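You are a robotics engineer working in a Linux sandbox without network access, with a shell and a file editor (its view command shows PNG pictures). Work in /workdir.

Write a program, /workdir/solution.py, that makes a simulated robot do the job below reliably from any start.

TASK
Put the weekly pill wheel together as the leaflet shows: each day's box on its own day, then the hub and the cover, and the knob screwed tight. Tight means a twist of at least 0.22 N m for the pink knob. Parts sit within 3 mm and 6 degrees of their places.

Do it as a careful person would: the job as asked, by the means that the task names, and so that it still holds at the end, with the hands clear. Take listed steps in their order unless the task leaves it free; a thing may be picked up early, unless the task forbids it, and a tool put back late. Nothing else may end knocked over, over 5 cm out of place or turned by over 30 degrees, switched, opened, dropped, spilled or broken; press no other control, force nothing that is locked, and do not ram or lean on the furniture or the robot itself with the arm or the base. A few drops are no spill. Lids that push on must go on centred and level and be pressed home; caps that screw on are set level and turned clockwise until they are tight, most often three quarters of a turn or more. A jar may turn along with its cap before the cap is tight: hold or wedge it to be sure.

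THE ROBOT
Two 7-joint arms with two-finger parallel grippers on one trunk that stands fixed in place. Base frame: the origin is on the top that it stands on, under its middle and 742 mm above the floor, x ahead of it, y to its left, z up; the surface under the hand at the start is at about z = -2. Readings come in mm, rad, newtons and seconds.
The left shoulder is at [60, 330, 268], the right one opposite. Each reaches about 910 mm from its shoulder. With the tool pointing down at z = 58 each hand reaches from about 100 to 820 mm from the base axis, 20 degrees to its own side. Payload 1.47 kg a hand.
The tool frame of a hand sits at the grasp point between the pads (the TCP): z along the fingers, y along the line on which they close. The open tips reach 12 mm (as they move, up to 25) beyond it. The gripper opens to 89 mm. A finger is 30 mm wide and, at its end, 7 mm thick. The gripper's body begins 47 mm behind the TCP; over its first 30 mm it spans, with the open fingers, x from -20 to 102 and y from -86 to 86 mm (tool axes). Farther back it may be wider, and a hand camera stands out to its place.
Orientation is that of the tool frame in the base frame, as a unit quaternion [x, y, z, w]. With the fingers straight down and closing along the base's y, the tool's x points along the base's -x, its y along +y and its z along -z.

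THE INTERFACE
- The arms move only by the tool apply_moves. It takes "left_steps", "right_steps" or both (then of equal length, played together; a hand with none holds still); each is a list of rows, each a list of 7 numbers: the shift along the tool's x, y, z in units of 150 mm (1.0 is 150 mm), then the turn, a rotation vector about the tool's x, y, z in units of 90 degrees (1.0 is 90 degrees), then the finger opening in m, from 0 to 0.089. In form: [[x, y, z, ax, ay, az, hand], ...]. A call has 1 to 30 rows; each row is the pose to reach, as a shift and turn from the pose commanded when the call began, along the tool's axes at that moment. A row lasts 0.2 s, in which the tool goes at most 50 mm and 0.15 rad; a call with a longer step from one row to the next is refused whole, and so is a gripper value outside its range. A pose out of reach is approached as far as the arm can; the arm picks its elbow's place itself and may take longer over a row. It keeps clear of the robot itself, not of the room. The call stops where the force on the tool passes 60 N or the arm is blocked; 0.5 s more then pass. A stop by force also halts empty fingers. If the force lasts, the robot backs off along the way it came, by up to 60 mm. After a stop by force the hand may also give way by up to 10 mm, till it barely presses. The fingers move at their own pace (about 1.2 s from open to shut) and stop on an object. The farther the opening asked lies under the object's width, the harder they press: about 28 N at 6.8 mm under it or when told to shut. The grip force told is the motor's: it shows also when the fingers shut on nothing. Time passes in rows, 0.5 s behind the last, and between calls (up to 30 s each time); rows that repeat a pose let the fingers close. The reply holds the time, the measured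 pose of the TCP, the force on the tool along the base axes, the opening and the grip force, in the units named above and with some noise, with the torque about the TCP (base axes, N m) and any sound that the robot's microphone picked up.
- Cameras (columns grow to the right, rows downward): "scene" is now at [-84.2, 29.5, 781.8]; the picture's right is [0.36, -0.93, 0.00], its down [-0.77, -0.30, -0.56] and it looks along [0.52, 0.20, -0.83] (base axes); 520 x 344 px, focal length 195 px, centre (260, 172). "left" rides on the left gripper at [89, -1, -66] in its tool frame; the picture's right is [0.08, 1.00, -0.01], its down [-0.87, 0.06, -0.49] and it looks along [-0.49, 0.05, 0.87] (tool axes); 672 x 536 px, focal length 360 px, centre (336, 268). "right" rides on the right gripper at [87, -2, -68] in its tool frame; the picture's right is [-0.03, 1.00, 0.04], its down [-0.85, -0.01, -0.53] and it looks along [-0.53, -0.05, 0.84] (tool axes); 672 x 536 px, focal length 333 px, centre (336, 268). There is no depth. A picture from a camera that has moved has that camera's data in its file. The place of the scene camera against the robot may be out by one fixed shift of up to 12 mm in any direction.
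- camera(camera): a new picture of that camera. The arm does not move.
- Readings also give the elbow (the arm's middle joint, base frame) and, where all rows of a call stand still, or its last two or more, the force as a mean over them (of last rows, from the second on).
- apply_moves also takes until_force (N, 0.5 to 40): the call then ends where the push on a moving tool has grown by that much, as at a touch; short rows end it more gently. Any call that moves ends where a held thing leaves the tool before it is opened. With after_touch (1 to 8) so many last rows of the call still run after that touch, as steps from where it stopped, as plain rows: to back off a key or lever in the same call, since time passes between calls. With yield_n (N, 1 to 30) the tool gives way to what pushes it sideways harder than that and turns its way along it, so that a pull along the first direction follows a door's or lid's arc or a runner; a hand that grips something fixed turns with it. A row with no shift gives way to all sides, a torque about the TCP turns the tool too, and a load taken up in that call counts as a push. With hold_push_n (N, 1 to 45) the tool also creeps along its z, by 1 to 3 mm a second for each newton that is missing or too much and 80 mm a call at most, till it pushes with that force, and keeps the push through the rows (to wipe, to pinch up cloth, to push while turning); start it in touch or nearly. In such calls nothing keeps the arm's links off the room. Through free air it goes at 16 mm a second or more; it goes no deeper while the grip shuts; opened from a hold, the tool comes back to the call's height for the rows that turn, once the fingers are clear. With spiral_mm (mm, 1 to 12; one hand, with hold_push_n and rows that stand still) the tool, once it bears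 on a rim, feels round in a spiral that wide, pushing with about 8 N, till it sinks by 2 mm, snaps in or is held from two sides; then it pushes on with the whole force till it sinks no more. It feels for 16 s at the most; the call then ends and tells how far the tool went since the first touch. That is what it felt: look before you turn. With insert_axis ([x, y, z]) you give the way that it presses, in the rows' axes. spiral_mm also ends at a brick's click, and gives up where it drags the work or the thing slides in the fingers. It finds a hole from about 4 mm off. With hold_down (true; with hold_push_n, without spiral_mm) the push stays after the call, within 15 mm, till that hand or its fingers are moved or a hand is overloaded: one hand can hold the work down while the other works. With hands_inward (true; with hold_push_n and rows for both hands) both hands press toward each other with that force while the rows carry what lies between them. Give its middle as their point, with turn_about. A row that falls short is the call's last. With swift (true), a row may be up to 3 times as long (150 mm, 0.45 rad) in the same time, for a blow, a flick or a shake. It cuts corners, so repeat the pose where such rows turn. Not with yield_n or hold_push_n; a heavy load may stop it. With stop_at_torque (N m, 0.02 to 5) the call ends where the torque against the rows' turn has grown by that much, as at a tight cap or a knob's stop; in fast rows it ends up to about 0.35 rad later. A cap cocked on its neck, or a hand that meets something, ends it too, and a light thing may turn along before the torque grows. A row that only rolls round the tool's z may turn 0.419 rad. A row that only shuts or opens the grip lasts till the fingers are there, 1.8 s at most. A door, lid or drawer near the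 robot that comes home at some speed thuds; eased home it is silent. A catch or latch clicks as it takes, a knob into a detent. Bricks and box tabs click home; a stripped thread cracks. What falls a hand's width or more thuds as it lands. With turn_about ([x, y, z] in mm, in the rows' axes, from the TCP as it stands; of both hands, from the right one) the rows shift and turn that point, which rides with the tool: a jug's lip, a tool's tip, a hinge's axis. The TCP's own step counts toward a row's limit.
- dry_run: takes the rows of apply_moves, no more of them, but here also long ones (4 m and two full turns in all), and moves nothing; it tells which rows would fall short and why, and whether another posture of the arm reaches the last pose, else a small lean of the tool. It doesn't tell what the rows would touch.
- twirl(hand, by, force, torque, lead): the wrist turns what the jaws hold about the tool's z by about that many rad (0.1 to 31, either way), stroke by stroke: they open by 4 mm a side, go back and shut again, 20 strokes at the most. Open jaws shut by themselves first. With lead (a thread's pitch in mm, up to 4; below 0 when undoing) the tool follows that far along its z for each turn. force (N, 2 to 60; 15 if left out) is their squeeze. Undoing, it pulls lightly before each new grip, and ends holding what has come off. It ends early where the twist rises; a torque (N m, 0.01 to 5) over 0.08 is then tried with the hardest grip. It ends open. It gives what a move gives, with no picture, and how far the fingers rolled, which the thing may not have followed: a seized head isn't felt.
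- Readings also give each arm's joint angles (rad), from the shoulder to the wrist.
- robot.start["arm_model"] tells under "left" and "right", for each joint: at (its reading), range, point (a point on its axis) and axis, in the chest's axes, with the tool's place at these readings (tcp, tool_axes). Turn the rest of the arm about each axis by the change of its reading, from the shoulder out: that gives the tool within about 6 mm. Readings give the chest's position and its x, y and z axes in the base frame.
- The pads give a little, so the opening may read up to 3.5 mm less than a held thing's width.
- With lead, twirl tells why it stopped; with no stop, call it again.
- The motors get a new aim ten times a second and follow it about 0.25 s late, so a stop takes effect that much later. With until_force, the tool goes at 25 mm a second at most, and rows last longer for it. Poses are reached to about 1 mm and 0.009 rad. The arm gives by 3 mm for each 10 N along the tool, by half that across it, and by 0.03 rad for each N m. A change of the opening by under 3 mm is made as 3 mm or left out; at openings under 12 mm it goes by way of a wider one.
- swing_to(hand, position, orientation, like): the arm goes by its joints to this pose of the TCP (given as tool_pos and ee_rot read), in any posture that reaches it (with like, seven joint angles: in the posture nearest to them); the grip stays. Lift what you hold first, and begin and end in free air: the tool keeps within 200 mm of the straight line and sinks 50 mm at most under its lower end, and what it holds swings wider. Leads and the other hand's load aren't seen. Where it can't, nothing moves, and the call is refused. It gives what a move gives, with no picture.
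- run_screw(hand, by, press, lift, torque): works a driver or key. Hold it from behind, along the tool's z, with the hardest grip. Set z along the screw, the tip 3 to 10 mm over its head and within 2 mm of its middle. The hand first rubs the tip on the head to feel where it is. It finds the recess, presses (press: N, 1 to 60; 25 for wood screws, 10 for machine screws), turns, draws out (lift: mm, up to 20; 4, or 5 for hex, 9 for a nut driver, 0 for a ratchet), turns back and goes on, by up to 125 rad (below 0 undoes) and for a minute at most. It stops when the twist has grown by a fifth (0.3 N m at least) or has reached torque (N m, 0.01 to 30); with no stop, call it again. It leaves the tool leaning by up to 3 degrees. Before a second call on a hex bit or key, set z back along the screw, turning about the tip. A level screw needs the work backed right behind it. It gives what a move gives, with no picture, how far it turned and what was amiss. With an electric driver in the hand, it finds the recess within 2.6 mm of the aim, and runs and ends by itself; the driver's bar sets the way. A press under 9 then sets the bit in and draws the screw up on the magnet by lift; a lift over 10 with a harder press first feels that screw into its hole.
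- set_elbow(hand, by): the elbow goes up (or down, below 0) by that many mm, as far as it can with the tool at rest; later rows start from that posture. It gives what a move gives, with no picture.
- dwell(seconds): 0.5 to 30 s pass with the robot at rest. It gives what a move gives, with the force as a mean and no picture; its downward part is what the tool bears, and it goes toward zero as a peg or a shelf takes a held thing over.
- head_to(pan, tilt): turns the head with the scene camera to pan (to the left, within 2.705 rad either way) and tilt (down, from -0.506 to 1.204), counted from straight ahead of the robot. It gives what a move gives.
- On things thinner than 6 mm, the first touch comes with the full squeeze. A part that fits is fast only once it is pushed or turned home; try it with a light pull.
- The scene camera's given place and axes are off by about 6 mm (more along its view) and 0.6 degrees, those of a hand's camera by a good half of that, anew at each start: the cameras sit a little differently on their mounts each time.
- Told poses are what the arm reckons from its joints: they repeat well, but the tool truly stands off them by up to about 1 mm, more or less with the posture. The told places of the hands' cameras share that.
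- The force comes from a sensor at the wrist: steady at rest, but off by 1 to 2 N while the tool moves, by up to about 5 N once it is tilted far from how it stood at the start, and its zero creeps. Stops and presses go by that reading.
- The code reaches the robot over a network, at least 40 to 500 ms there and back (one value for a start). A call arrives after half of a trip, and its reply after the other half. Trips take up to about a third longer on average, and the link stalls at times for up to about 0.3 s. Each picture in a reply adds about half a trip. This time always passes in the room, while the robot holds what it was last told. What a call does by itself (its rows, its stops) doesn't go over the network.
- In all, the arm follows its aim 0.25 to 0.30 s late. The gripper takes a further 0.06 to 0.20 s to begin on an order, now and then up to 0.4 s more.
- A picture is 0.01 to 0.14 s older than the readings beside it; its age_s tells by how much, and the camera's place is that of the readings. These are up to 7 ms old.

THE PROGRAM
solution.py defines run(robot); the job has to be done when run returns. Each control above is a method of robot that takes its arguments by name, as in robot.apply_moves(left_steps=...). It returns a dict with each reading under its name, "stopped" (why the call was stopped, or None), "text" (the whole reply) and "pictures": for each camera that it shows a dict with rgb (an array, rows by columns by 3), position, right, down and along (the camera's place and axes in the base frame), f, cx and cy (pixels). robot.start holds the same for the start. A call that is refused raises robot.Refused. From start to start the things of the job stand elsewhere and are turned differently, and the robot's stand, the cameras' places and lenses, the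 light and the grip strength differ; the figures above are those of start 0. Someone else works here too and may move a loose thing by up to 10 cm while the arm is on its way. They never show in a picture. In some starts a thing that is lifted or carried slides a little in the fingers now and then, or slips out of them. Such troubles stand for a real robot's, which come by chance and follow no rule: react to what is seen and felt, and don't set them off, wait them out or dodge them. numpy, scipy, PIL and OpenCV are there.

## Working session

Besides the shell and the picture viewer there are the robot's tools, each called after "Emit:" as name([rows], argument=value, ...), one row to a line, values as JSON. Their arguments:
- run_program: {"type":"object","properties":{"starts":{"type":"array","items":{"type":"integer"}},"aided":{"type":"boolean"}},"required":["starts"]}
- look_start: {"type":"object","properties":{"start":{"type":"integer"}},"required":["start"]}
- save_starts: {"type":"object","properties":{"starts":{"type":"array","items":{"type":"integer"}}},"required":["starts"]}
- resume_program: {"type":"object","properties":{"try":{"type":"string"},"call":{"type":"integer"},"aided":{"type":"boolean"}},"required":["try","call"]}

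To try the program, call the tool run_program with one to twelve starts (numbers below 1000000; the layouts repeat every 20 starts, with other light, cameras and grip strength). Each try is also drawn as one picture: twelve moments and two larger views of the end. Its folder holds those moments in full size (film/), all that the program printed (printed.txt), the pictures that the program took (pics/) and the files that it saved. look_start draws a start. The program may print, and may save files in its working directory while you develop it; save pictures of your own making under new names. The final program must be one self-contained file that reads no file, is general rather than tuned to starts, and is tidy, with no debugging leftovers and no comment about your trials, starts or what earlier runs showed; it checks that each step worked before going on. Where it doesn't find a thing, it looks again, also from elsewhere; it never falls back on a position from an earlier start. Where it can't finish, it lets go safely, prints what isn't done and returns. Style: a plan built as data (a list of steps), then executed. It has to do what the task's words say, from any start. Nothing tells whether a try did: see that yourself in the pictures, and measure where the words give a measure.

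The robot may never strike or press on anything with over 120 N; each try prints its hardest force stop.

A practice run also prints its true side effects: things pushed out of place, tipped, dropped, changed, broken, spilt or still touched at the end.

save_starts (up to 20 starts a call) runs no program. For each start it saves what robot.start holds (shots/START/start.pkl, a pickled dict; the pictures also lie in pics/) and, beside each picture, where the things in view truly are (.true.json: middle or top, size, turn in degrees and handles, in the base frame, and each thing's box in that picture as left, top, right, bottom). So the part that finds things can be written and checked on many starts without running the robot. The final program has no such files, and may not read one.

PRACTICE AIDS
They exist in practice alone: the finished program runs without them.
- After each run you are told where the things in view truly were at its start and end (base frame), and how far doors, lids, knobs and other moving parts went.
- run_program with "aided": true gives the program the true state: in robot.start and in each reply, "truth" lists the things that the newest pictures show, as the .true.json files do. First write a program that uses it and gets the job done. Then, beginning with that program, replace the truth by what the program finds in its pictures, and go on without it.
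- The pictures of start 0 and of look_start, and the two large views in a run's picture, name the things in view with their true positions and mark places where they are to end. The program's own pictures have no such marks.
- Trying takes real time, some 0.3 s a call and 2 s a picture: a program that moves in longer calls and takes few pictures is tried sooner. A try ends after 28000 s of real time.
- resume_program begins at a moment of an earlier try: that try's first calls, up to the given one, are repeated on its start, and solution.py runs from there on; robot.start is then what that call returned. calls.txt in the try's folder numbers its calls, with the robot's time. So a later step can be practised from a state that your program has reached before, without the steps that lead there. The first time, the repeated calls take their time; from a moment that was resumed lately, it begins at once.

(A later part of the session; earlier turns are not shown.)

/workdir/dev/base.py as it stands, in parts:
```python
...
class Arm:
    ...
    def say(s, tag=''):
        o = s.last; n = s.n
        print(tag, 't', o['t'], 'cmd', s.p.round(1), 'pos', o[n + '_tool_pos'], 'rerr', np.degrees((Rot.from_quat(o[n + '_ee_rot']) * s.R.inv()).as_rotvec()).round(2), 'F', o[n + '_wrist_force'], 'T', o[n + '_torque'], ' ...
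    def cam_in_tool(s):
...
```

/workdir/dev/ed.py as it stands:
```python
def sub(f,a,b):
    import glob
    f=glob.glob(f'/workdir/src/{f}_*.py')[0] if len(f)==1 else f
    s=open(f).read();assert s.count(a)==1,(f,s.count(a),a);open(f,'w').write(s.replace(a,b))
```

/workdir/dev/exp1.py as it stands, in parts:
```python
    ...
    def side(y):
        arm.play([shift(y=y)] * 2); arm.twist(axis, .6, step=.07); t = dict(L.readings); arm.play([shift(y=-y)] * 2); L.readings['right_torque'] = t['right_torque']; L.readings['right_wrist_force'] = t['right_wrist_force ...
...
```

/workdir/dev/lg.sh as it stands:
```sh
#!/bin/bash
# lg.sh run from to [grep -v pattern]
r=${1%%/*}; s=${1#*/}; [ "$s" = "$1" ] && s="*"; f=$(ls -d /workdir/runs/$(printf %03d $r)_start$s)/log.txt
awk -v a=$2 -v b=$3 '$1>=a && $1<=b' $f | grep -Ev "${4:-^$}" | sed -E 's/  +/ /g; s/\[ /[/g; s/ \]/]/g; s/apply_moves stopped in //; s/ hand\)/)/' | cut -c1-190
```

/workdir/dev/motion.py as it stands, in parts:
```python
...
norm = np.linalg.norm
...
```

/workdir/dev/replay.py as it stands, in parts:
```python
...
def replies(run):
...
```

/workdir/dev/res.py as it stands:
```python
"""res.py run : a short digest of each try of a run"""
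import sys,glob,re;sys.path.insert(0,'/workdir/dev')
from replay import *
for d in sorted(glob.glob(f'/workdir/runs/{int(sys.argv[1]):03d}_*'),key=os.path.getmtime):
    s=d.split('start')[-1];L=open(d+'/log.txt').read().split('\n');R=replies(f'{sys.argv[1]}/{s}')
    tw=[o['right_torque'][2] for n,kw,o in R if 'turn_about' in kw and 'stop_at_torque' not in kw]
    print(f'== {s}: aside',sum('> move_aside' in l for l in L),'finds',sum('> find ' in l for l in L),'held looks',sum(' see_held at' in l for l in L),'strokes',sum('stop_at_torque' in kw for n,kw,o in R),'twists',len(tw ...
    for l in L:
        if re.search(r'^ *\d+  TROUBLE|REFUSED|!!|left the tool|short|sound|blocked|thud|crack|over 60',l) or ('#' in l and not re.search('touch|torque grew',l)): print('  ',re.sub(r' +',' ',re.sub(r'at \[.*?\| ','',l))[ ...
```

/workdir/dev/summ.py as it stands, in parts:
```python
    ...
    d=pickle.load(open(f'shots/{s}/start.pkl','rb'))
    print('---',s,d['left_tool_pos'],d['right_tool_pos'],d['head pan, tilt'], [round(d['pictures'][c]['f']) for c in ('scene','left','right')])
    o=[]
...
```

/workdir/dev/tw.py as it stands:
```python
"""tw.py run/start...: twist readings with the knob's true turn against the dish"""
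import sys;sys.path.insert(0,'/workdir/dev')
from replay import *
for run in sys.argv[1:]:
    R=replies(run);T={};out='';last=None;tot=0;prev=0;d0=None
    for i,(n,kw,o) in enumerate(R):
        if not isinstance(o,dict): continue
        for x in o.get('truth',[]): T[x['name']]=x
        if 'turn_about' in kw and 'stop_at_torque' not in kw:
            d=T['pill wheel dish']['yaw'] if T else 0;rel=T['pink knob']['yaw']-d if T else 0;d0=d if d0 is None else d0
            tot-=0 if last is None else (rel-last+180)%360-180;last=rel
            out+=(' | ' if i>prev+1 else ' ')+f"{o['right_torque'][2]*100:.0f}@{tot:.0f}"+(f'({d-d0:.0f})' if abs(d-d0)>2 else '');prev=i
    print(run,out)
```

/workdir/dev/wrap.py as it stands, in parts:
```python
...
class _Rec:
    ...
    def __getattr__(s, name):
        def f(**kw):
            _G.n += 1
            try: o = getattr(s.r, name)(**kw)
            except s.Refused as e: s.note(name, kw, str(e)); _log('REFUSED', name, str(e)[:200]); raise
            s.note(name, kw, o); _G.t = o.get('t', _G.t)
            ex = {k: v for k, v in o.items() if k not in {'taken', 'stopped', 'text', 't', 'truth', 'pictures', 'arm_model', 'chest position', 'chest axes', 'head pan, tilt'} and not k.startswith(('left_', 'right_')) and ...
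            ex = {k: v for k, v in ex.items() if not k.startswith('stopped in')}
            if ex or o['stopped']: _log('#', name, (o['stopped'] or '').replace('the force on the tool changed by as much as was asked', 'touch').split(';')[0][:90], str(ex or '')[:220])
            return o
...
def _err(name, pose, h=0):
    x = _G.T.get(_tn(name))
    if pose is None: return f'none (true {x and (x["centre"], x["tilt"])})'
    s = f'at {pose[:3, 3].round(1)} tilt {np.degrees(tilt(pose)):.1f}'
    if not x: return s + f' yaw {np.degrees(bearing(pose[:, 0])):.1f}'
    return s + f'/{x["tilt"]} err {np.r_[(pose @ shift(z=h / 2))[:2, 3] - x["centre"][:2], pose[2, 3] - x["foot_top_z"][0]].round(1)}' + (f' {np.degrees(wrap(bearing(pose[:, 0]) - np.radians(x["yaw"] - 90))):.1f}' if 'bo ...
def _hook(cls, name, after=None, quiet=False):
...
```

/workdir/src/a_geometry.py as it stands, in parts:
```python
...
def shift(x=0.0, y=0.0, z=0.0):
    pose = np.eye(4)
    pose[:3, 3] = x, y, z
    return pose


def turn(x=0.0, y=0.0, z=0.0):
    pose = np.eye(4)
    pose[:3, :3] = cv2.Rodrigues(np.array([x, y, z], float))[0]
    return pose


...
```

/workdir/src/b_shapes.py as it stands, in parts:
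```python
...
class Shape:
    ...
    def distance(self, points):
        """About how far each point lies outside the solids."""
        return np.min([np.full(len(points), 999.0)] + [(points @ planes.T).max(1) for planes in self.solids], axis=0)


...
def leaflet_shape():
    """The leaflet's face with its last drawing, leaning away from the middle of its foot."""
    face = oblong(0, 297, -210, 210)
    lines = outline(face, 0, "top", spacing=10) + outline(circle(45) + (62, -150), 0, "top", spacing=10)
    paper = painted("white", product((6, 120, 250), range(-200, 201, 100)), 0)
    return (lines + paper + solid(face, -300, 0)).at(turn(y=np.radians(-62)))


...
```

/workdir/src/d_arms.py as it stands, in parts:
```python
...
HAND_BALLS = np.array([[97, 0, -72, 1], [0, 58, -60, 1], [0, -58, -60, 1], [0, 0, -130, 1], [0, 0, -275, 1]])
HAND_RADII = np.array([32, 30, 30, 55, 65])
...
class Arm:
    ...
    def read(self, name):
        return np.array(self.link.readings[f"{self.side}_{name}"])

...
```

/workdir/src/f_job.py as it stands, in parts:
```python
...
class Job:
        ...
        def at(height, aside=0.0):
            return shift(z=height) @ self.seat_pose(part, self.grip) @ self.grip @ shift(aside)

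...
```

Emit:
run_program(starts=[105,109,110,111,112,114,115,117,118,119], aided=true)

```text
start 105: the program ran to its end; ended at 812 s after 470 calls; force stops 0; side effects: none; picture: runs/047_start105/film.png
truly, at the start (base frame, mm): pill wheel dish middle [312.0, 27.0, 27.0], turned -111.0 degrees; red day box middle [341.0, 293.0, 15.0], turned 171.0 degrees; orange day box middle [247.0, 309.0, 15.0], turned -88.0 degrees; yellow day box middle [343.0, 203.0, 15.0], turned 174.0 degrees; green day box middle [268.0, 212.0, 15.0], turned 116.0 degrees; teal day box middle [403.0, 188.0, 15.0], turned 120.0 degrees; blue day box middle [429.0, 287.0, 15.0], turned -15.0 degrees; purple day box middle [330.0, 395.0, 15.0], turned 180.0 degrees; gray hub middle [339.0, -352.0, 15.0], turned 117.0 degrees; clear cover middle [384.0, -259.0, 12.0], turned 89.0 degrees; pink knob middle [452.0, -356.0, 11.0], turned 179.0 degrees; cover tray middle [388.0, -275.0, 2.0], turned -88.0 degrees; day box tray middle [339.0, 295.0, 3.0], turned -89.0 degrees; pill wheel leaflet middle [612.0, 110.0, 130.0], turned -81.0 degrees; blue pajama top middle [274.0, 567.0, 27.0], its own corners (two of the hem, then the upper outer ends) [[298.0, 579.0, 9.0], [274.0, 585.0, -2.0], [202.0, 645.0, -2.0], [315.0, 472.0, 13.0]], the middle of its top edge [226.0, 541.0, -1.0], 22% lying open
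truly, at the end (base frame, mm): pill wheel dish middle [311.0, 32.0, 27.0], turned -124.0 degrees; red day box middle [268.0, 61.0, 16.0], turned -123.0 degrees; orange day box middle [307.0, 83.0, 16.0], turned -175.0 degrees; yellow day box middle [349.0, 67.0, 16.0], turned 135.0 degrees; green day box middle [362.0, 25.0, 16.0], turned 82.0 degrees; teal day box middle [339.0, -12.0, 16.0], turned 31.0 degrees; blue day box middle [293.0, -16.0, 16.0], turned -20.0 degrees; purple day box middle [264.0, 16.0, 16.0], turned -73.0 degrees; gray hub middle [311.0, 31.0, 16.0], turned 156.0 degrees; clear cover middle [312.0, 32.0, 35.0], turned 131.0 degrees; pink knob middle [311.0, 32.0, 56.0], turned -177.0 degrees; day box tray middle [339.0, 295.0, 3.0], turned -89.0 degrees; cover tray middle [388.0, -275.0, 2.0], turned -88.0 degrees; blue pajama top middle [274.0, 567.0, 27.0], its own corners (two of the hem, then the upper outer ends) [[298.0, 579.0, 9.0], [274.0, 585.0, -2.0], [202.0, 645.0, -2.0], [315.0, 472.0, 13.0]], the middle of its top edge [226.0, 541.0, -1.0], 22% lying open; pill wheel leaflet middle [612.0, 110.0, 130.0], turned -81.0 degrees
install hub: the hub could not be carried to its place
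knob tightened with 0.37 N m
the pill wheel is put together

start 109: the program ran to its end; ended at 761 s after 421 calls; force stops 0; side effects: none; picture: runs/047_start109/film.png
truly, at the start (base frame, mm): pill wheel dish middle [382.0, 19.0, 25.0], turned 95.0 degrees; red day box middle [331.0, 352.0, 13.0], turned 139.0 degrees; orange day box middle [397.0, 213.0, 13.0], turned 67.0 degrees; yellow day box middle [401.0, 276.0, 13.0], turned 117.0 degrees; green day box middle [337.0, 275.0, 13.0], turned -175.0 degrees; teal day box middle [259.0, 214.0, 13.0], turned -176.0 degrees; blue day box middle [239.0, 303.0, 13.0], turned -86.0 degrees; purple day box middle [331.0, 204.0, 13.0], turned -109.0 degrees; gray hub middle [367.0, -333.0, 13.0], turned 40.0 degrees; clear cover middle [385.0, -205.0, 10.0], turned -54.0 degrees; pink knob middle [432.0, -313.0, 10.0], turned -100.0 degrees; cover tray middle [386.0, -227.0, 1.0], turned -84.0 degrees; pill wheel leaflet middle [586.0, 139.0, 128.0], turned -88.0 degrees; day box tray middle [328.0, 291.0, 1.0], turned -88.0 degrees
truly, at the end (base frame, mm): pill wheel dish middle [379.0, 26.0, 25.0], turned 79.0 degrees; red day box middle [428.0, 16.0, 14.0], turned 79.0 degrees; orange day box middle [403.0, -20.0, 14.0], turned 28.0 degrees; yellow day box middle [357.0, -22.0, 14.0], turned -24.0 degrees; green day box middle [329.0, 13.0, 14.0], turned -76.0 degrees; teal day box middle [337.0, 56.0, 14.0], turned -127.0 degrees; blue day box middle [377.0, 77.0, 14.0], turned -178.0 degrees; purple day box middle [417.0, 58.0, 14.0], turned 131.0 degrees; gray hub middle [379.0, 26.0, 14.0], turned 70.0 degrees; clear cover middle [379.0, 26.0, 33.0], turned -53.0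 degrees; pink knob middle [379.0, 26.0, 55.0], turned -137.0 degrees; day box tray middle [328.0, 291.0, 1.0], turned -88.0 degrees; cover tray middle [386.0, -227.0, 1.0], turned -84.0 degrees; blue pajama top middle [276.0, 570.0, 25.0], its own corners (two of the hem, then the upper outer ends) [[300.0, 581.0, 7.0], [277.0, 588.0, -4.0], [209.0, 652.0, -4.0], [312.0, 473.0, 11.0]], the middle of its top edge [227.0, 547.0, -4.0], 22% lying open; pill wheel leaflet middle [586.0, 139.0, 128.0], turned -88.0 degrees
knob tightened with 0.43 N m
the pill wheel is put together

start 110: the program ran to its end; ended at 792 s after 425 calls; force stops 0; side effects: none; picture: runs/047_start110/film.png
truly, at the start (base frame, mm): pill wheel dish middle [268.0, 52.0, 28.0], turned 27.0 degrees; red day box middle [290.0, 244.0, 15.0], turned -69.0 degrees; orange day box middle [374.0, 230.0, 15.0], turned 62.0 degrees; yellow day box middle [287.0, 336.0, 15.0], turned -71.0 degrees; green day box middle [358.0, 330.0, 15.0], turned -76.0 degrees; teal day box middle [300.0, 409.0, 15.0], turned 171.0 degrees; blue day box middle [218.0, 331.0, 15.0], turned -34.0 degrees; purple day box middle [218.0, 226.0, 15.0], turned 36.0 degrees; gray hub middle [301.0, -291.0, 16.0], turned 2.0 degrees; clear cover middle [344.0, -165.0, 13.0], turned 52.0 degrees; pink knob middle [418.0, -302.0, 12.0], turned -31.0 degrees; pill wheel leaflet middle [567.0, 75.0, 131.0], turned -89.0 degrees; cover tray middle [350.0, -205.0, 4.0], turned -82.0 degrees; day box tray middle [287.0, 318.0, 3.0], turned -87.0 degrees; blue pajama top middle [238.0, 570.0, 28.0], its own corners (two of the hem, then the upper outer ends) [[261.0, 582.0, 10.0], [238.0, 588.0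, 0.0], [167.0, 649.0, -1.0], [277.0, 474.0, 14.0]], the middle of its top edge [189.0, 545.0, 0.0], 22% lying open
truly, at the end (base frame, mm): pill wheel dish middle [266.0, 61.0, 28.0], turned 4.0 degrees; red day box middle [270.0, 10.0, 17.0], turned 5.0 degrees; orange day box middle [228.0, 26.0, 17.0], turned -46.0 degrees; yellow day box middle [215.0, 68.0, 17.0], turned -98.0 degrees; green day box middle [239.0, 105.0, 17.0], turned -149.0 degrees; teal day box middle [283.0, 109.0, 17.0], turned 158.0 degrees; blue day box middle [314.0, 77.0, 17.0], turned 107.0 degrees; purple day box middle [308.0, 33.0, 17.0], turned 56.0 degrees; clear cover middle [266.0, 62.0, 36.0], turned 60.0 degrees; pink knob middle [266.0, 61.0, 57.0], turned 63.0 degrees; day box tray middle [287.0, 318.0, 3.0], turned -87.0 degrees; cover tray middle [350.0, -205.0, 4.0], turned -82.0 degrees; blue pajama top middle [238.0, 570.0, 28.0], its own corners (two of the hem, then the upper outer ends) [[261.0, 582.0, 10.0], [238.0, 588.0, 0.0], [167.0, 649.0, -1.0], [277.0, 474.0, 14.0]], the middle of its top edge [189.0, 545.0, 0.0], 22% lying open; pill wheel leaflet middle [567.0, 75.0, 131.0], turned -89.0 degrees
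knob tightened with 0.43 N m
inspect: cover not seated
the pill wheel is put together

start 111: the program ran to its end; ended at 870 s after 439 calls; force stops 0; side effects: none; picture: runs/047_start111/film.png
truly, at the start (base frame, mm): pill wheel dish middle [283.0, 105.0, 22.0], turned 16.0 degrees; red day box middle [370.0, 299.0, 8.0], turned 99.0 degrees; yellow day box middle [302.0, 267.0, 8.0], turned 57.0 degrees; green day box middle [284.0, 466.0, 8.0], turned 92.0 degrees; teal day box middle [221.0, 285.0, 8.0], turned -86.0 degrees; blue day box middle [369.0, 383.0, 8.0], turned 25.0 degrees; purple day box middle [292.0, 345.0, 8.0], turned 93.0 degrees; gray hub middle [248.0, -249.0, 9.0], turned 58.0 degrees; clear cover middle [292.0, -149.0, 6.0], turned 130.0 degrees; pink knob middle [353.0, -253.0, 6.0], turned -118.0 degrees; pill wheel leaflet middle [541.0, 89.0, 123.0], turned -95.0 degrees; day box tray middle [302.0, 366.0, -4.0], turned -90.0 degrees; cover tray middle [290.0, -161.0, -4.0], turned -91.0 degrees; blue pajama top middle [278.0, 633.0, 20.0], its own corners (two of the hem, then the upper outer ends) [[303.0, 642.0, 3.0], [280.0, 651.0, -8.0], [218.0, 721.0, -8.0], [305.0, 533.0, 6.0]], the middle of its top edge [227.0, 615.0, -8.0], 22% lying open
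truly, at the end (base frame, mm): pill wheel dish middle [279.0, 110.0, 22.0], turned 10.0 degrees; red day box middle [287.0, 58.0, 10.0], turned 9.0 degrees; orange day box middle [243.0, 71.0, 10.0], turned -42.0 degrees; yellow day box middle [226.0, 113.0, 10.0], turned -93.0 degrees; green day box middle [247.0, 154.0, 10.0], turned -144.0 degrees; teal day box middle [294.0, 161.0, 10.0], turned 164.0 degrees; blue day box middle [327.0, 131.0, 10.0], turned 112.0 degrees; purple day box middle [325.0, 85.0, 10.0], turned 61.0 degrees; clear cover middle [279.0, 111.0, 30.0], turned 156.0 degrees; pink knob middle [279.0, 110.0, 52.0], turned 127.0 degrees; day box tray middle [302.0, 366.0, -4.0], turned -90.0 degrees; cover tray middle [290.0, -161.0, -4.0], turned -91.0 degrees; blue pajama top middle [278.0, 633.0, 20.0], its own corners (two of the hem, then the upper outer ends) [[303.0, 642.0, 3.0], [280.0, 651.0, -8.0], [218.0, 721.0, -8.0], [305.0, 533.0, 6.0]], the middle of its top edge [227.0, 615.0, -8.0], 22% lying open; pill wheel leaflet middle [541.0, 89.0, 123.0], turned -95.0 degrees
knob tightened with 0.34 N m
the pill wheel is put together

start 112: the program ran to its end; ended at 907 s after 429 calls; force stops 0; side effects: none; picture: runs/047_start112/film.png
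truly, at the start (base frame, mm): pill wheel dish middle [410.0, 34.0, 27.0], turned -10.0 degrees; red day box middle [377.0, 291.0, 15.0], turned -119.0 degrees; orange day box middle [441.0, 295.0, 15.0], turned -164.0 degrees; yellow day box middle [299.0, 238.0, 15.0], turned 53.0 degrees; green day box middle [316.0, 319.0, 15.0], turned -7.0 degrees; teal day box middle [431.0, 374.0, 15.0], turned -87.0 degrees; blue day box middle [374.0, 210.0, 15.0], turned -35.0 degrees; purple day box middle [453.0, 220.0, 15.0], turned 121.0 degrees; gray hub middle [296.0, -305.0, 16.0], turned 43.0 degrees; clear cover middle [349.0, -205.0, 13.0], turned 98.0 degrees; pink knob middle [360.0, -310.0, 13.0], turned 107.0 degrees; pill wheel leaflet middle [607.0, -26.0, 131.0], turned -92.0 degrees; day box tray middle [390.0, 303.0, 4.0], turned -103.0 degrees; cover tray middle [338.0, -240.0, 4.0], turned -96.0 degrees
truly, at the end (base frame, mm): pill wheel dish middle [407.0, 37.0, 27.0], turned 159.0 degrees; red day box middle [424.0, 83.0, 16.0], turned 158.0 degrees; orange day box middle [454.0, 52.0, 16.0], turned 107.0 degrees; yellow day box middle [448.0, 10.0, 16.0], turned 55.0 degrees; green day box middle [412.0, -12.0, 16.0], turned 4.0 degrees; teal day box middle [371.0, 2.0, 16.0], turned -47.0 degrees; blue day box middle [358.0, 44.0, 16.0], turned -98.0 degrees; purple day box middle [383.0, 79.0, 16.0], turned -150.0 degrees; gray hub middle [407.0, 37.0, 17.0], turned -101.0 degrees; clear cover middle [407.0, 37.0, 35.0], turned -77.0 degrees; pink knob middle [407.0, 37.0, 55.0], turned -91.0 degrees; day box tray middle [390.0, 303.0, 4.0], turned -103.0 degrees; cover tray middle [338.0, -240.0, 4.0], turned -96.0 degrees; blue pajama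 top middle [392.0, 583.0, 28.0], its own corners (two of the hem, then the upper outer ends) [[418.0, 590.0, 10.0], [396.0, 601.0, 0.0], [339.0, 675.0, -1.0], [411.0, 481.0, 14.0]], the middle of its top edge [340.0, 569.0, 0.0], 22% lying open
install orange box: the fingers met something on the way to the orange box
knob tightened with 0.35 N m
the pill wheel is put together

start 114: the program ran to its end; ended at 813 s after 416 calls; force stops 0; side effects: none; picture: runs/047_start114/film.png
truly, at the start (base frame, mm): pill wheel dish middle [348.0, 51.0, 22.0], turned -97.0 degrees; red day box middle [233.0, 301.0, 10.0], turned -100.0 degrees; orange day box middle [287.0, 393.0, 10.0], turned 59.0 degrees; yellow day box middle [385.0, 283.0, 10.0], turned -32.0 degrees; green day box middle [229.0, 202.0, 10.0], turned -59.0 degrees; teal day box middle [329.0, 197.0, 10.0], turned -66.0 degrees; blue day box middle [307.0, 312.0, 10.0], turned 30.0 degrees; purple day box middle [396.0, 197.0, 10.0], turned 116.0 degrees; gray hub middle [328.0, -308.0, 11.0], turned 101.0 degrees; clear cover middle [357.0, -157.0, 8.0], turned 10.0 degrees; pink knob middle [390.0, -277.0, 7.0], turned 6.0 degrees; pill wheel leaflet middle [581.0, 83.0, 126.0], turned -85.0 degrees; cover tray middle [351.0, -211.0, -1.0], turned -82.0 degrees; day box tray middle [304.0, 296.0, -1.0], turned -86.0 degrees
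truly, at the end (base frame, mm): pill wheel dish middle [345.0, 57.0, 22.0], turned -113.0 degrees; red day box middle [298.0, 76.0, 11.0], turned -113.0 degrees; orange day box middle [330.0, 105.0, 11.0], turned -164.0 degrees; yellow day box middle [374.0, 97.0, 11.0], turned 144.0 degrees; green day box middle [395.0, 60.0, 11.0], turned 93.0 degrees; teal day box middle [378.0, 19.0, 11.0], turned 42.0 degrees; blue day box middle [337.0, 7.0, 11.0], turned -10.0 degrees; purple day box middle [301.0, 32.0, 11.0], turned -61.0 degrees; gray hub middle [345.0, 56.0, 12.0], turned 137.0 degrees; clear cover middle [345.0, 56.0, 30.0], turned 15.0 degrees; pink knob middle [345.0, 57.0, 51.0], turned -130.0 degrees; day box tray middle [304.0, 296.0, -1.0], turned -86.0 degrees; cover tray middle [351.0, -211.0, -1.0], turned -82.0 degrees; blue pajama top middle [244.0, 599.0, 23.0], its own corners (two of the hem, then the upper outer ends) [[267.0, 611.0, 5.0], [244.0, 617.0, -6.0], [173.0, 678.0, -6.0], [284.0, 503.0, 9.0]], the middle of its top edge [196.0, 574.0, -6.0], 22% lying open; pill wheel leaflet middle [581.0, 83.0, 126.0], turned -85.0 degrees
knob tightened with 0.33 N m
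the pill wheel is put together

start 115: the program ran to its end; ended at 790 s after 400 calls; force stops 0; side effects: none; picture: runs/047_start115/film.png
truly, at the start (base frame, mm): pill wheel dish middle [342.0, 57.0, 28.0], turned -69.0 degrees; red day box middle [405.0, 321.0, 14.0], turned 103.0 degrees; orange day box middle [391.0, 255.0, 14.0], turned 7.0 degrees; yellow day box middle [303.0, 335.0, 14.0], turned 86.0 degrees; green day box middle [287.0, 394.0, 14.0], turned 148.0 degrees; teal day box middle [312.0, 218.0, 14.0], turned 112.0 degrees; blue day box middle [246.0, 208.0, 14.0], turned 89.0 degrees; purple day box middle [214.0, 335.0, 14.0], turned 171.0 degrees; gray hub middle [334.0, -313.0, 15.0], turned -40.0 degrees; clear cover middle [367.0, -188.0, 12.0], turned -126.0 degrees; pink knob middle [402.0, -298.0, 11.0], turned 176.0 degrees; cover tray middle [376.0, -221.0, 2.0], turned -84.0 degrees; pill wheel leaflet middle [591.0, 66.0, 129.0], turned -87.0 degrees; day box tray middle [308.0, 320.0, 2.0], turned -86.0 degrees
truly, at the end (base frame, mm): pill wheel dish middle [340.0, 58.0, 28.0], turned -75.0 degrees; red day box middle [289.0, 43.0, 16.0], turned -75.0 degrees; orange day box middle [296.0, 89.0, 16.0], turned -126.0 degrees; yellow day box middle [338.0, 111.0, 16.0], turned -178.0 degrees; green day box middle [381.0, 93.0, 16.0], turned 132.0 degrees; teal day box middle [393.0, 49.0, 16.0], turned 80.0 degrees; blue day box middle [365.0, 11.0, 16.0], turned 28.0 degrees; purple day box middle [319.0, 9.0, 16.0], turned -22.0 degrees; gray hub middle [340.0, 58.0, 16.0], turned 7.0 degrees; clear cover middle [340.0, 58.0, 36.0], turned -108.0 degrees; pink knob middle [340.0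, 58.0, 58.0], turned 73.0 degrees; day box tray middle [308.0, 320.0, 2.0], turned -86.0 degrees; cover tray middle [376.0, -221.0, 2.0], turned -84.0 degrees; blue pajama top middle [255.0, 574.0, 26.0], its own corners (two of the hem, then the upper outer ends) [[278.0, 586.0, 8.0], [255.0, 592.0, -2.0], [184.0, 653.0, -3.0], [294.0, 478.0, 12.0]], the middle of its top edge [206.0, 549.0, -2.0], 22% lying open; pill wheel leaflet middle [591.0, 66.0, 129.0], turned -87.0 degrees
knob tightened with 0.45 N m
the pill wheel is put together

start 117: the program ran to its end; ended at 800 s after 439 calls; force stops 0; side effects: none; picture: runs/047_start117/film.png
truly, at the start (base frame, mm): pill wheel dish middle [363.0, 36.0, 30.0], turned 78.0 degrees; red day box middle [393.0, 342.0, 17.0], turned 124.0 degrees; orange day box middle [343.0, 220.0, 17.0], turned 111.0 degrees; yellow day box middle [406.0, 250.0, 17.0], turned 1.0 degrees; green day box middle [253.0, 313.0, 17.0], turned -171.0 degrees; teal day box middle [318.0, 310.0, 17.0], turned 50.0 degrees; blue day box middle [263.0, 231.0, 17.0], turned 91.0 degrees; purple day box middle [303.0, 412.0, 17.0], turned 170.0 degrees; gray hub middle [310.0, -347.0, 17.0], turned 6.0 degrees; clear cover middle [337.0, -191.0, 14.0], turned 130.0 degrees; pink knob middle [388.0, -320.0, 14.0], turned -39.0 degrees; pill wheel leaflet middle [589.0, 27.0, 132.0], turned -84.0 degrees; day box tray middle [326.0, 322.0, 5.0], turned -83.0 degrees; cover tray middle [331.0, -236.0, 5.0], turned -82.0 degrees
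truly, at the end (base frame, mm): pill wheel dish middle [360.0, 39.0, 30.0], turned 75.0 degrees; red day box middle [410.0, 25.0, 18.0], turned 74.0 degrees; orange day box middle [381.0, -8.0, 18.0], turned 23.0 degrees; yellow day box middle [336.0, -6.0, 18.0], turned -28.0 degrees; green day box middle [311.0, 30.0, 18.0], turned -80.0 degrees; teal day box middle [323.0, 72.0, 18.0], turned -131.0 degrees; blue day box middle [364.0, 91.0, 18.0], turned 177.0 degrees; purple day box middle [402.0, 69.0, 18.0], turned 126.0 degrees; gray hub middle [361.0, 39.0, 19.0], turned 54.0 degrees; clear cover middle [361.0, 39.0, 37.0], turned 147.0 degrees; pink knob middle [360.0, 39.0, 59.0], turned 2.0 degrees; day box tray middle [326.0, 322.0, 5.0], turned -83.0 degrees; cover tray middle [331.0, -236.0, 5.0], turned -82.0 degrees; blue pajama top middle [279.0, 581.0, 29.0], its own corners (two of the hem, then the upper outer ends) [[303.0, 593.0, 12.0], [280.0, 599.0, 1.0], [211.0, 663.0, 1.0], [316.0, 484.0, 15.0]], the middle of its top edge [230.0, 558.0, 1.0], 22% lying open
knob tightened with 0.47 N m
the pill wheel is put together

start 118: the program ran to its end; ended at 863 s after 505 calls; force stops 0; side effects: none; picture: runs/047_start118/film.png
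truly, at the start (base frame, mm): pill wheel dish middle [344.0, 107.0, 21.0], turned -77.0 degrees; red day box middle [285.0, 350.0, 8.0], turned -109.0 degrees; orange day box middle [440.0, 355.0, 8.0], turned -28.0 degrees; yellow day box middle [405.0, 277.0, 8.0], turned 14.0 degrees; green day box middle [340.0, 459.0, 8.0], turned -21.0 degrees; teal day box middle [350.0, 374.0, 8.0], turned 134.0 degrees; blue day box middle [270.0, 273.0, 8.0], turned 40.0 degrees; purple day box middle [337.0, 252.0, 8.0], turned -102.0 degrees; gray hub middle [325.0, -206.0, 9.0], turned 27.0 degrees; clear cover middle [360.0, -70.0, 6.0], turned -75.0 degrees; pink knob middle [413.0, -199.0, 5.0], turned -3.0 degrees; pill wheel leaflet middle [595.0, 122.0, 123.0], turned -86.0 degrees; cover tray middle [359.0, -119.0, -4.0], turned -86.0 degrees; day box tray middle [353.0, 356.0, -3.0], turned -97.0 degrees; blue pajama top middle [277.0, 645.0, 20.0], its own corners (two of the hem, then the upper outer ends) [[301.0, 656.0, 3.0], [277.0, 663.0, -8.0], [208.0, 726.0, -8.0], [314.0, 548.0, 6.0]], the middle of its top edge [228.0, 621.0, -8.0], 22% lying open
truly, at the end (base frame, mm): pill wheel dish middle [343.0, 112.0, 21.0], turned -87.0 degrees; red day box middle [293.0, 109.0, 9.0], turned -87.0 degrees; orange day box middle [310.0, 149.0, 9.0], turned -139.0 degrees; yellow day box middle [352.0, 161.0, 9.0], turned 170.0 degrees; green day box middle [388.0, 136.0, 9.0], turned 119.0 degrees; teal day box middle [389.0, 92.0, 9.0], turned 67.0 degrees; blue day box middle [357.0, 63.0, 9.0], turned 16.0 degrees; purple day box middle [313.0, 71.0, 9.0], turned -36.0 degrees; clear cover middle [344.0, 112.0, 28.0], turned -57.0 degrees; pink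 knob middle [343.0, 112.0, 50.0], turned 2.0 degrees; day box tray middle [353.0, 356.0, -3.0], turned -97.0 degrees; cover tray middle [359.0, -119.0, -4.0], turned -86.0 degrees; pill wheel leaflet middle [595.0, 122.0, 123.0], turned -86.0 degrees; blue pajama top middle [277.0, 645.0, 20.0], its own corners (two of the hem, then the upper outer ends) [[301.0, 656.0, 3.0], [277.0, 663.0, -8.0], [208.0, 726.0, -8.0], [314.0, 548.0, 6.0]], the middle of its top edge [228.0, 621.0, -8.0], 22% lying open
knob tightened with 0.43 N m
the pill wheel is put together

start 119: the program ran to its end; ended at 1063 s after 470 calls; force stops 0; side effects: none; picture: runs/047_start119/film.png
truly, at the start (base frame, mm): pill wheel dish middle [232.0, -20.0, 27.0], turned 19.0 degrees; red day box middle [193.0, 226.0, 15.0], turned 163.0 degrees; orange day box middle [298.0, 131.0, 15.0], turned 88.0 degrees; yellow day box middle [219.0, 151.0, 15.0], turned 16.0 degrees; green day box middle [362.0, 138.0, 15.0], turned -177.0 degrees; teal day box middle [290.0, 213.0, 15.0], turned 138.0 degrees; blue day box middle [354.0, 234.0, 15.0], turned 121.0 degrees; purple day box middle [251.0, 326.0, 15.0], turned -85.0 degrees; gray hub middle [277.0, -352.0, 16.0], turned 77.0 degrees; clear cover middle [296.0, -247.0, 13.0], turned -40.0 degrees; pink knob middle [366.0, -357.0, 12.0], turned -73.0 degrees; pill wheel leaflet middle [541.0, 4.0, 130.0], turned -80.0 degrees; cover tray middle [315.0, -271.0, 3.0], turned -81.0 degrees; day box tray middle [274.0, 231.0, 3.0], turned -81.0 degrees
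truly, at the end (base frame, mm): pill wheel dish middle [311.0, -30.0, 27.0], turned 17.0 degrees; red day box middle [325.0, -78.0, 16.0], turned 17.0 degrees; orange day box middle [282.0, -71.0, 16.0], turned -35.0 degrees; yellow day box middle [261.0, -33.0, 16.0], turned -86.0 degrees; green day box middle [277.0, 8.0, 16.0], turned -136.0 degrees; teal day box middle [319.0, 20.0, 16.0], turned 171.0 degrees; blue day box middle [354.0, -5.0, 16.0], turned 120.0 degrees; purple day box middle [358.0, -48.0, 16.0], turned 68.0 degrees; gray hub middle [311.0, -30.0, 16.0], turned 122.0 degrees; clear cover middle [311.0, -30.0, 35.0], turned -23.0 degrees; pink knob middle [311.0, -30.0, 57.0], turned -85.0 degrees; cover tray middle [315.0, -271.0, 3.0], turned -81.0 degrees; day box tray middle [274.0, 231.0, 3.0], turned -81.0 degrees; blue pajama top middle [225.0, 531.0, 27.0], its own corners (two of the hem, then the upper outer ends) [[248.0, 543.0, 9.0], [225.0, 549.0, -1.0], [154.0, 610.0, -2.0], [265.0, 435.0, 13.0]], the middle of its top edge [177.0, 506.0, -1.0], 22% lying open; pill wheel leaflet middle [560.0, -34.0, 130.0], turned -82.0 degrees
calibrate right: the views of the dish do not agree
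knob tightened with 0.34 N m
the pill wheel is put together
```

```bash
cd /workdir && python dev/res.py 47 | cut -c1-150; cat > dev/moves.py <<'E'
"""moves.py run/start [name part]: when things were seen to have moved"""
import sys;sys.path.insert(0,'/workdir/dev')
from replay import *
R=replies(sys.argv[1]);T={}
for i,(n,kw,o) in enumerate(R):
    if isinstance(o,dict):
        for x in o.get('truth',[]):
            if any(k in x['name'] for k in sys.argv[2:]):
                p=T.get(x['name'])
                if p and (np.linalg.norm(np.subtract(p[1]['centre'],x['centre']))>2.5 or abs((p[1]['yaw']-x['yaw']+180)%360-180)>5): print(x['name'],p[0],'->',i,n,p[1]['centre'],p[1]['yaw'],'->',x['centre'],x['yaw'],'tilt',x['tilt'])
                T[x['name']]=(i,x)
E
python dev/moves.py 47/119 leaflet dish; python dev/moves.py 47/112 dish; python dev/tw.py 47/105 47/111 47/112 47/114 47/119 47/117
```

```text
== 110: aside 2 finds 3 held looks 27 strokes 16 twists 18 [0.19, 0.0, 0.42, 0.01, 0.44, 0.53, 0.43, 0.0]
    415 check_seats cov!!None none (true ([266.0, 62.0, 36.0], 0)) scores 55/100 53/100
    417 check_seats cov!!None none (true ([266.0, 62.0, 36.0], 0)) scores 51/100 50/100 43/100
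    418 TROUBLE inspect cover not seated
== 115: aside 1 finds 3 held looks 27 strokes 15 twists 16 [0.19, 0.21, 0.25, -0.07, 0.33, 0.43, 0.38, -0.06]
== 117: aside 2 finds 3 held looks 27 strokes 19 twists 16 [0.23, 0.31, 0.34, 0.0, 0.39, 0.47, 0.51, -0.01]
== 109: aside 1 finds 3 held looks 27 strokes 19 twists 16 [0.26, 0.3, 0.36, 0.05, 0.42, 0.48, 0.48, 0.06]
== 114: aside 1 finds 3 held looks 27 strokes 18 twists 16 [0.18, 0.24, 0.23, 0.0, 0.33, 0.36, 0.3, 0.0]
== 111: aside 2 finds 3 held looks 27 strokes 15 twists 16 [0.13, 0.22, 0.3, -0.04, 0.29, 0.34, 0.25, -0.02]
== 105: aside 3 finds 3 held looks 27 strokes 17 twists 20 [0.34, 0.3, 0.33, 0.02, 0.39, 0.46, 0.35, 0.02]
    244 check_seats pur!![1.02 3.16 0.06] tea[ 0.92 -0.07 0. ] at [347.8 -9.6 2. ] tilt 0.0/0 err [-1.2 -0.6 -0. ] 0.4 scores 94/100 93/100
    259 TROUBLE install the hub could not be carried to its place
== 112: aside 0 finds 4 held looks 27 strokes 21 twists 16 [0.17, 0.18, 0.22, -0.03, 0.23, 0.32, 0.35, -0.04]
    84 TROUBLE install the fingers met something on the way to the orange box
== 118: aside 0 finds 4 held looks 27 strokes 8 twists 100 [0.23, 0.24, 0.28, 0.0, 0.37, 0.43, 0.49, 0.0]
== 119: aside 2 finds 3 held looks 27 strokes 17 twists 38 [0.16, 0.02, 0.17, 0.01, 0.13, 0.36, 0.18, 0.03]
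    11 TROUBLE calibrate the views of the dish do not agree
pill wheel dish 9 -> 10 apply_moves [232.0, -20.0, 27.0] 19.0 -> [291.0, -27.0, 27.0] 19.0 tilt 0
pill wheel dish 10 -> 11 camera [291.0, -27.0, 27.0] 19.0 -> [311.0, -29.0, 27.0] 19.0 tilt 0
pill wheel leaflet 158 -> 174 apply_moves [541.0, 4.0, 130.0] -80.0 -> [560.0, -34.0, 130.0] -82.0 tilt 0
pill wheel dish 300 -> 301 apply_moves [311.0, -30.0, 27.0] 19.0 -> [309.0, -32.0, 27.0] 19.0 tilt 0
pill wheel dish 320 -> 321 apply_moves [313.0, -30.0, 27.0] 18.0 -> [310.0, -29.0, 27.0] 18.0 tilt 0
pill wheel dish 330 -> 331 apply_moves [313.0, -30.0, 27.0] 16.0 -> [310.0, -31.0, 28.0] 18.0 tilt 0
pill wheel dish 338 -> 339 apply_moves [310.0, -30.0, 27.0] 18.0 -> [312.0, -28.0, 27.0] 17.0 tilt 0
pill wheel dish 339 -> 340 apply_moves [312.0, -28.0, 27.0] 17.0 -> [314.0, -32.0, 27.0] 13.0 tilt 0
pill wheel dish 340 -> 341 apply_moves [314.0, -32.0, 27.0] 13.0 -> [312.0, -34.0, 28.0] 15.0 tilt 0
pill wheel dish 347 -> 348 apply_moves [312.0, -34.0, 27.0] 15.0 -> [313.0, -30.0, 27.0] 15.0 tilt 0
pill wheel dish 379 -> 380 apply_moves [310.0, -29.0, 27.0] 16.0 -> [310.0, -30.0, 30.0] 16.0 tilt 0
pill wheel dish 380 -> 381 apply_moves [310.0, -30.0, 30.0] 16.0 -> [310.0, -30.0, 27.0] 17.0 tilt 0
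pill wheel dish 274 -> 275 apply_moves [412.0, 34.0, 27.0] -10.0 -> [412.0, 31.0, 27.0] -13.0 tilt 0
pill wheel dish 282 -> 283 apply_moves [411.0, 29.0, 27.0] -13.0 -> [412.0, 32.0, 27.0] -13.0 tilt 0
pill wheel dish 284 -> 285 apply_moves [413.0, 33.0, 27.0] -15.0 -> [415.0, 31.0, 27.0] -15.0 tilt 0
pill wheel dish 292 -> 293 apply_moves [413.0, 29.0, 27.0] -17.0 -> [413.0, 32.0, 27.0] -17.0 tilt 0
pill wheel dish 294 -> 295 apply_moves [413.0, 34.0, 27.0] -18.0 -> [415.0, 32.0, 27.0] -21.0 tilt 0
pill wheel dish 295 -> 296 apply_moves [415.0, 32.0, 27.0] -21.0 -> [413.0, 30.0, 27.0] -21.0 tilt 0
pill wheel dish 304 -> 305 apply_moves [413.0, 34.0, 27.0] -22.0 -> [416.0, 31.0, 27.0] -26.0 tilt 0
pill wheel dish 312 -> 313 apply_moves [415.0, 29.0, 27.0] -25.0 -> [413.0, 32.0, 27.0] -24.0 tilt 0
pill wheel dish 314 -> 315 apply_moves [414.0, 34.0, 27.0] -24.0 -> [418.0, 31.0, 27.0] -28.0 tilt 0
pill wheel dish 322 -> 323 apply_moves [417.0, 28.0, 27.0] -28.0 -> [414.0, 32.0, 27.0] -28.0 tilt 0
pill wheel dish 324 -> 325 apply_moves [414.0, 34.0, 27.0] -28.0 -> [417.0, 32.0, 27.0] -30.0 tilt 0
pill wheel dish 334 -> 335 apply_moves [415.0, 34.0, 27.0] -30.0 -> [419.0, 32.0, 27.0] -34.0 tilt 0
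pill wheel dish 342 -> 343 apply_moves [419.0, 30.0, 27.0] -34.0 -> [415.0, 32.0, 27.0] -33.0 tilt 0
pill wheel dish 344 -> 345 apply_moves [415.0, 34.0, 27.0] -33.0 -> [418.0, 33.0, 27.0] -36.0 tilt 0
pill wheel dish 352 -> 353 apply_moves [418.0, 31.0, 27.0] -36.0 -> [415.0, 33.0, 27.0] -35.0 tilt 0
pill wheel dish 363 -> 364 apply_moves [414.0, 33.0, 27.0] -36.0 -> [416.0, 33.0, 27.0] -45.0 tilt 0
pill wheel dish 364 -> 365 apply_moves [416.0, 33.0, 27.0] -45.0 -> [415.0, 30.0, 27.0] 179.0 tilt 0
pill wheel dish 372 -> 373 apply_moves [414.0, 28.0, 27.0] 179.0 -> [413.0, 32.0, 27.0] 179.0 tilt 0
pill wheel dish 373 -> 374 apply_moves [413.0, 32.0, 27.0] 179.0 -> [412.0, 33.0, 27.0] 158.0 tilt 0
pill wheel dish 374 -> 375 apply_moves [412.0, 33.0, 27.0] 158.0 -> [412.0, 33.0, 30.0] 158.0 tilt 0
pill wheel dish 375 -> 376 apply_moves [412.0, 33.0, 30.0] 158.0 -> [412.0, 33.0, 27.0] 158.0 tilt 0
pill wheel dish 419 -> 420 apply_moves [413.0, 32.0, 27.0] 158.0 -> [407.0, 37.0, 27.0] 159.0 tilt 0
47/105  | 4@0 1@11 2@23 | 2@23 | 10@34 12@45 14@56 | 2@56 | 24@67 25@78 23@90 | 3@90 | 34@100 30@102 33@104 | 2@104 | 39@112 46@121 35@125 | 2@125
47/111  | -1@0 1@12 5@23 | -3@23 | 8@34 14@45 4@53 | -4@53 | 13@59 22@66 30@78 | -4@78 | 29@84 34@94 25@99 | -2@99
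47/112  | 1@0 4@12 8@23 | -4@23 | 3@34 7@46 13@57 | -5@57 | 17@68 18@80 22@91 | -3@91 | 23@102 32@113 35@124 | -4@124
47/114  | 5@0 8@11 8@23 | -2@23 | 8@34 11@46 3@57 | -2@57 | 18@68 24@80 23@90 | 0@91 | 33@101 36@111 30@115 | 0@115
47/119  | 0@0 5@12 6@23 | -1@23 | 9@34 5@46 6@58 | 1@58 | 21@65 23@75 21@86 | 1@86 | 28@93 14@101 22@102 | 0@102 | 36@112 | 0@112 | 30@114 20@114 27@115 | 2@115 | 33@118 22@118 21@118 | 2@118 | 19@125 | 1@125 | 35@125 25@125 16@125 | 2@125 | 17@130 | 1@130 | 13@130 36@131 18@131 | 3@131
47/117  | 6@0 9@11 12@23 | -1@23 | 13@34 18@46 24@57 | -1@58 | 23@68 31@80 34@91 | 0@91 | 39@102 47@113 51@124 | -1@124
```

```bash
cd /workdir && dev/lg.sh 47/119 150 176 'track_dish' | cut -c1-130; dev/lg.sh 47/119 0 30 | grep -E 'leaflet|calibrate' | cut -c1-150; python - <<'E'
import sys;sys.path.insert(0,'dev')
from replay import *
R=replies('47/119')
for c in range(156,176):
    n,kw,o=R[c];print(c,o['t'],n[:5],o['left_tool_pos'],o['left_wrist_force'],o['left_elbow'],[x['centre'] for x in o['truth'] if 'leaflet' in x['name']])
E
```

```text
 150 clear_place [374. 440. 1.41]
 153 spot purple box True at [251.1 326.6 1.1] tilt 0.0/0 err [0.1 0.6 0.1] 0.3 scores 81/100 80/100
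 157 pick purple box lean 0.11 False roll -0.30 gap 0.14 room 18.71
 157 > move_aside purple box t=361.2
 157 > set_down t=361.2
 161 # row 10 (left): touch 
 168 spot purple box True at [373.5 439.7 -3.9] tilt 0.0/0 err [-0.5 -0.3 -0.9] 0.4 scores 86/100 85/100
 172 pick purple box lean 0.00 True roll 0.19 gap -0.04 room 135.67
 176 see_held at [358.4 -47.1 66.1] tilt 0.2/0 err [-0.6 -1.1 -0.9] -0.2 in tool [-4.9 0.2 42.4] misfit [0.61 64.01 0.] sc 0.88 sc
 1 spot_leaflet True [543.51 16.3 5.33] -78.81 [[541.0, 4.0, 130.0], -80.0] scores 75/100
 4 > calibrate right t=12.3
 11 TROUBLE calibrate the views of the dish do not agree
 14 > calibrate right t=44.2
 25 calibrate 156.46 [156.0, 156.0, 60.0] at [311. -29.4 -2.4] tilt 0.0/0 err [-0. -0.4 0.6] -0.0 yaw 19.0 [-1.52 -3.98 0.93] 0.94 scores 94/100
 25 > calibrate left t=83.8
156 358.7 apply [249.3, 319.7, 36.7] [-0.1, -0.6, 0.0] [-36.1, 341.0, 550.1] [[541.0, 4.0, 130.0]]
157 361.2 apply [249.5, 319.7, 37.0] [0.0, -0.4, 0.4] [-36.1, 341.0, 550.1] [[541.0, 4.0, 130.0]]
158 363.2 apply [249.0, 319.9, 102.2] [-0.1, -0.5, 0.1] [-116.1, 349.9, 506.9] [[541.0, 4.0, 130.0]]
159 367.6 apply [380.8, 442.1, 100.8] [-0.3, -0.5, -0.1] [55.9, 327.0, 566.0] []
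160 371.3 apply [380.9, 441.1, 42.5] [-0.2, 0.0, 0.0] [104.0, 346.9, 562.1] []
161 374.3 apply [381.7, 441.6, 32.9] [-0.3, -0.4, 0.7] [115.0, 350.9, 560.1] []
162 376.3 apply [380.6, 442.0, 32.8] [-0.1, -0.3, 0.1] [115.0, 350.9, 560.1] []
163 378.2 apply [380.6, 441.6, 52.9] [-0.3, -0.2, 0.0] [96.0, 344.0, 563.0] []
164 380.5 apply [380.8, 441.9, 135.2] [-0.4, -0.6, 0.1] [34.0, 318.0, 563.9] []
165 382.9 swing [378.6, 442.3, 134.9] [0.0, -0.2, 0.0] [24.0, 317.0, 563.0] []
166 384.5 apply [377.5, 442.6, 83.7] [-0.4, -0.5, 0.0] [59.9, 330.0, 566.0] []
167 386.4 apply [377.5, 442.5, 83.8] [-0.2, -0.2, -0.1] [59.9, 330.0, 566.0] []Traceback (most recent call last):
  File "<stdin>", line 5, in <module>
KeyError: 't'
```

```bash
cd /workdir && cat > dev/clear.py <<'E'
"""clear.py run : least margins of the hands (balls) against the true leaflet along all moves"""
import sys;sys.path.insert(0,'/workdir/dev')
from replay import *
ns={};exec(''.join(open(f).read() for f in sorted(glob.glob('/workdir/src/[a-d]_*.py'))),ns);globals().update({k:ns[k] for k in 'shift turn Rotation leaflet_shape HAND_BALLS HAND_RADII inv'.split()})
def pose(o,s): return shift(*o[s+'_tool_pos'])@turn(*Rotation.from_quat(o[s+'_ee_rot']).as_rotvec())
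def fk(m,q):
    P=shift(0,0,268)
    for j,a in zip(m['joints'],q): P=P@shift(*j['point'])@turn(*np.array(j['axis'])*(a-j['at']))@shift(*-np.array(j['point']))
    E=shift(*m['tcp']);E[:3,:3]=np.transpose(m['tool_axes']);return P@E
for d in sorted(glob.glob(f'/workdir/runs/{int(sys.argv[1]):03d}_*')):
    s=d.split('start')[-1];R=replies(f'{sys.argv[1]}/{s}');st=dict(R[0][2]);x=[x for x in st['truth'] if 'leaflet' in x['name']][0]
    leaf=leaflet_shape().at(shift(*x['centre'][:2],x['foot_top_z'][0])@turn(z=np.radians(x['yaw']+90))@shift(-96.5));res=[];low=[]
    for i,(n,kw,o) in enumerate(R[1:],1):
        if not isinstance(o,dict): continue
        for side in('left','right'):
            P=[]
            if side+'_steps' in kw: P=[pose(st,side)@shift(*np.array(r[:3])*150)@turn(*np.array(r[3:6])*np.pi/2) for r in kw[side+'_steps']]
            if kw.get('hand')==side:
                P=[fk(R[0][2]['arm_model'][side],q) for q in np.linspace(st[side+'_joint angles'],o[side+'_joint angles'],25)];low.append((round(min(p[2,3] for p in P)),i))
            if P: res.append((round(min((leaf.distance(HAND_BALLS@p.T)-HAND_RADII).min() for p in P)),i,n[:2]+side[0]))
        st.update(o)
    print(s,sorted(res)[:4],'lowest swing',min(low))
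E
python - <<'E'
import sys;sys.path.insert(0,'/workdir/dev')
from replay import *
m=replies('47/119')[0][2]['arm_model']['left'];print(type(m),str(m)[:200],str(m)[-200:])
E
python dev/clear.py 47; python dev/clear.py 44
```

```text
<class 'dict'> {'at': [0.84771, -0.25255, -0.16965, 1.9888, -0.04294, 1.40237, -2.45079], 'range': [[-3.05433, 3.05433], [-2.02458, 2.05949], [-3.05433, 3.05433], [-0.05236, 3.15905], [-3.05433, 3.05433], [-1.65806, .0001, -0.0002, 1.0]], 'slides': [False, False, False, False, False, False, False], 'tcp': [382.3, 84.1, 68.7], 'tool_axes': [[-1.0, -0.0004, 0.0001], [-0.0004, 1.0, 0.0002], [-0.0001, 0.0002, -1.0]]}Traceback (most recent call last):
  File "/workdir/dev/clear.py", line 19, in <module>
    P=[fk(R[0][2]['arm_model'][side],q) for q in np.linspace(st[side+'_joint angles'],o[side+'_joint angles'],25)];low.append((round(min(p[2,3] for p in P)),i))
       ~~^^^^^^^^^^^^^^^^^^^^^^^^^^^^^^
  File "/workdir/dev/clear.py", line 8, in fk
    for j,a in zip(m['joints'],q): P=P@shift(*j['point'])@turn(*np.array(j['axis'])*(a-j['at']))@shift(*-np.array(j['point']))
                   ~^^^^^^^^^^
KeyError: 'joints'
Traceback (most recent call last):
  File "/workdir/dev/clear.py", line 19, in <module>
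    P=[fk(R[0][2]['arm_model'][side],q) for q in np.linspace(st[side+'_joint angles'],o[side+'_joint angles'],25)];low.append((round(min(p[2,3] for p in P)),i))
       ~~^^^^^^^^^^^^^^^^^^^^^^^^^^^^^^
  File "/workdir/dev/clear.py", line 8, in fk
    for j,a in zip(m['joints'],q): P=P@shift(*j['point'])@turn(*np.array(j['axis'])*(a-j['at']))@shift(*-np.array(j['point']))
                   ~^^^^^^^^^^
KeyError: 'joints'
```

```bash
cd /workdir && python - <<'E'
exec(open('dev/ed.py').read())
sub('dev/clear.py',"for j,a in zip(m['joints'],q): P=P@shift(*j['point'])@turn(*np.array(j['axis'])*(a-j['at']))@shift(*-np.array(j['point']))","for p,ax,at,a in zip(m['point'],m['axis'],m['at'],q): P=P@shift(*p)@turn(*np.array(ax)*(a-at))@shift(*-np.array(p))")
E
python dev/clear.py 47; python dev/clear.py 44
```

```text
105 [(16, 188, 'apl'), (16, 189, 'apl'), (16, 190, 'apl'), (16, 191, 'apl')] lowest swing (134, 52)
109 [(23, 117, 'apl'), (23, 119, 'apl'), (25, 116, 'apl'), (27, 93, 'apl')] lowest swing (132, 374)
110 [(24, 281, 'apr'), (56, 82, 'apl'), (56, 83, 'apl'), (62, 254, 'apr')] lowest swing (135, 9)
111 [(24, 302, 'apr'), (37, 439, 'swr'), (52, 292, 'swr'), (53, 130, 'apl')] lowest swing (133, 263)
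112 [(15, 181, 'apl'), (15, 197, 'apl'), (16, 183, 'apl'), (17, 180, 'apl')] lowest swing (133, 139)
114 [(42, 150, 'apl'), (42, 151, 'apl'), (47, 130, 'apl'), (51, 49, 'apl')] lowest swing (133, 409)
115 [(16, 84, 'apl'), (17, 85, 'apl'), (27, 83, 'apl'), (27, 86, 'apl')] lowest swing (133, 353)
117 [(-1, 101, 'apl'), (0, 83, 'apl'), (29, 80, 'apl'), (30, 84, 'apl')] lowest swing (134, 159)
118 [(7, 72, 'apl'), (7, 73, 'apl'), (18, 71, 'apl'), (18, 74, 'apl')] lowest swing (132, 498)
119 [(-26, 174, 'apl'), (23, 236, 'swl'), (35, 196, 'apl'), (36, 195, 'apl')] lowest swing (132, 187)
1 [(13, 197, 'apl'), (25, 170, 'apl'), (25, 171, 'apl'), (35, 169, 'apl')] lowest swing (133, 23)
13 [(32, 275, 'apr'), (33, 200, 'apl'), (33, 201, 'apl'), (33, 230, 'apr')] lowest swing (133, 121)
16 [(44, 111, 'apl'), (44, 112, 'apl'), (51, 183, 'apl'), (51, 184, 'apl')] lowest swing (134, 32)
2 [(17, 172, 'apl'), (27, 181, 'apl'), (28, 179, 'apl'), (30, 178, 'apl')] lowest swing (133, 207)
3 [(27, 188, 'apl'), (27, 189, 'apl'), (36, 190, 'apl'), (37, 187, 'apl')] lowest swing (131, 229)
8 [(20, 116, 'apl'), (21, 115, 'apl'), (25, 38, 'apl'), (25, 39, 'apl')] lowest swing (133, 231)
```

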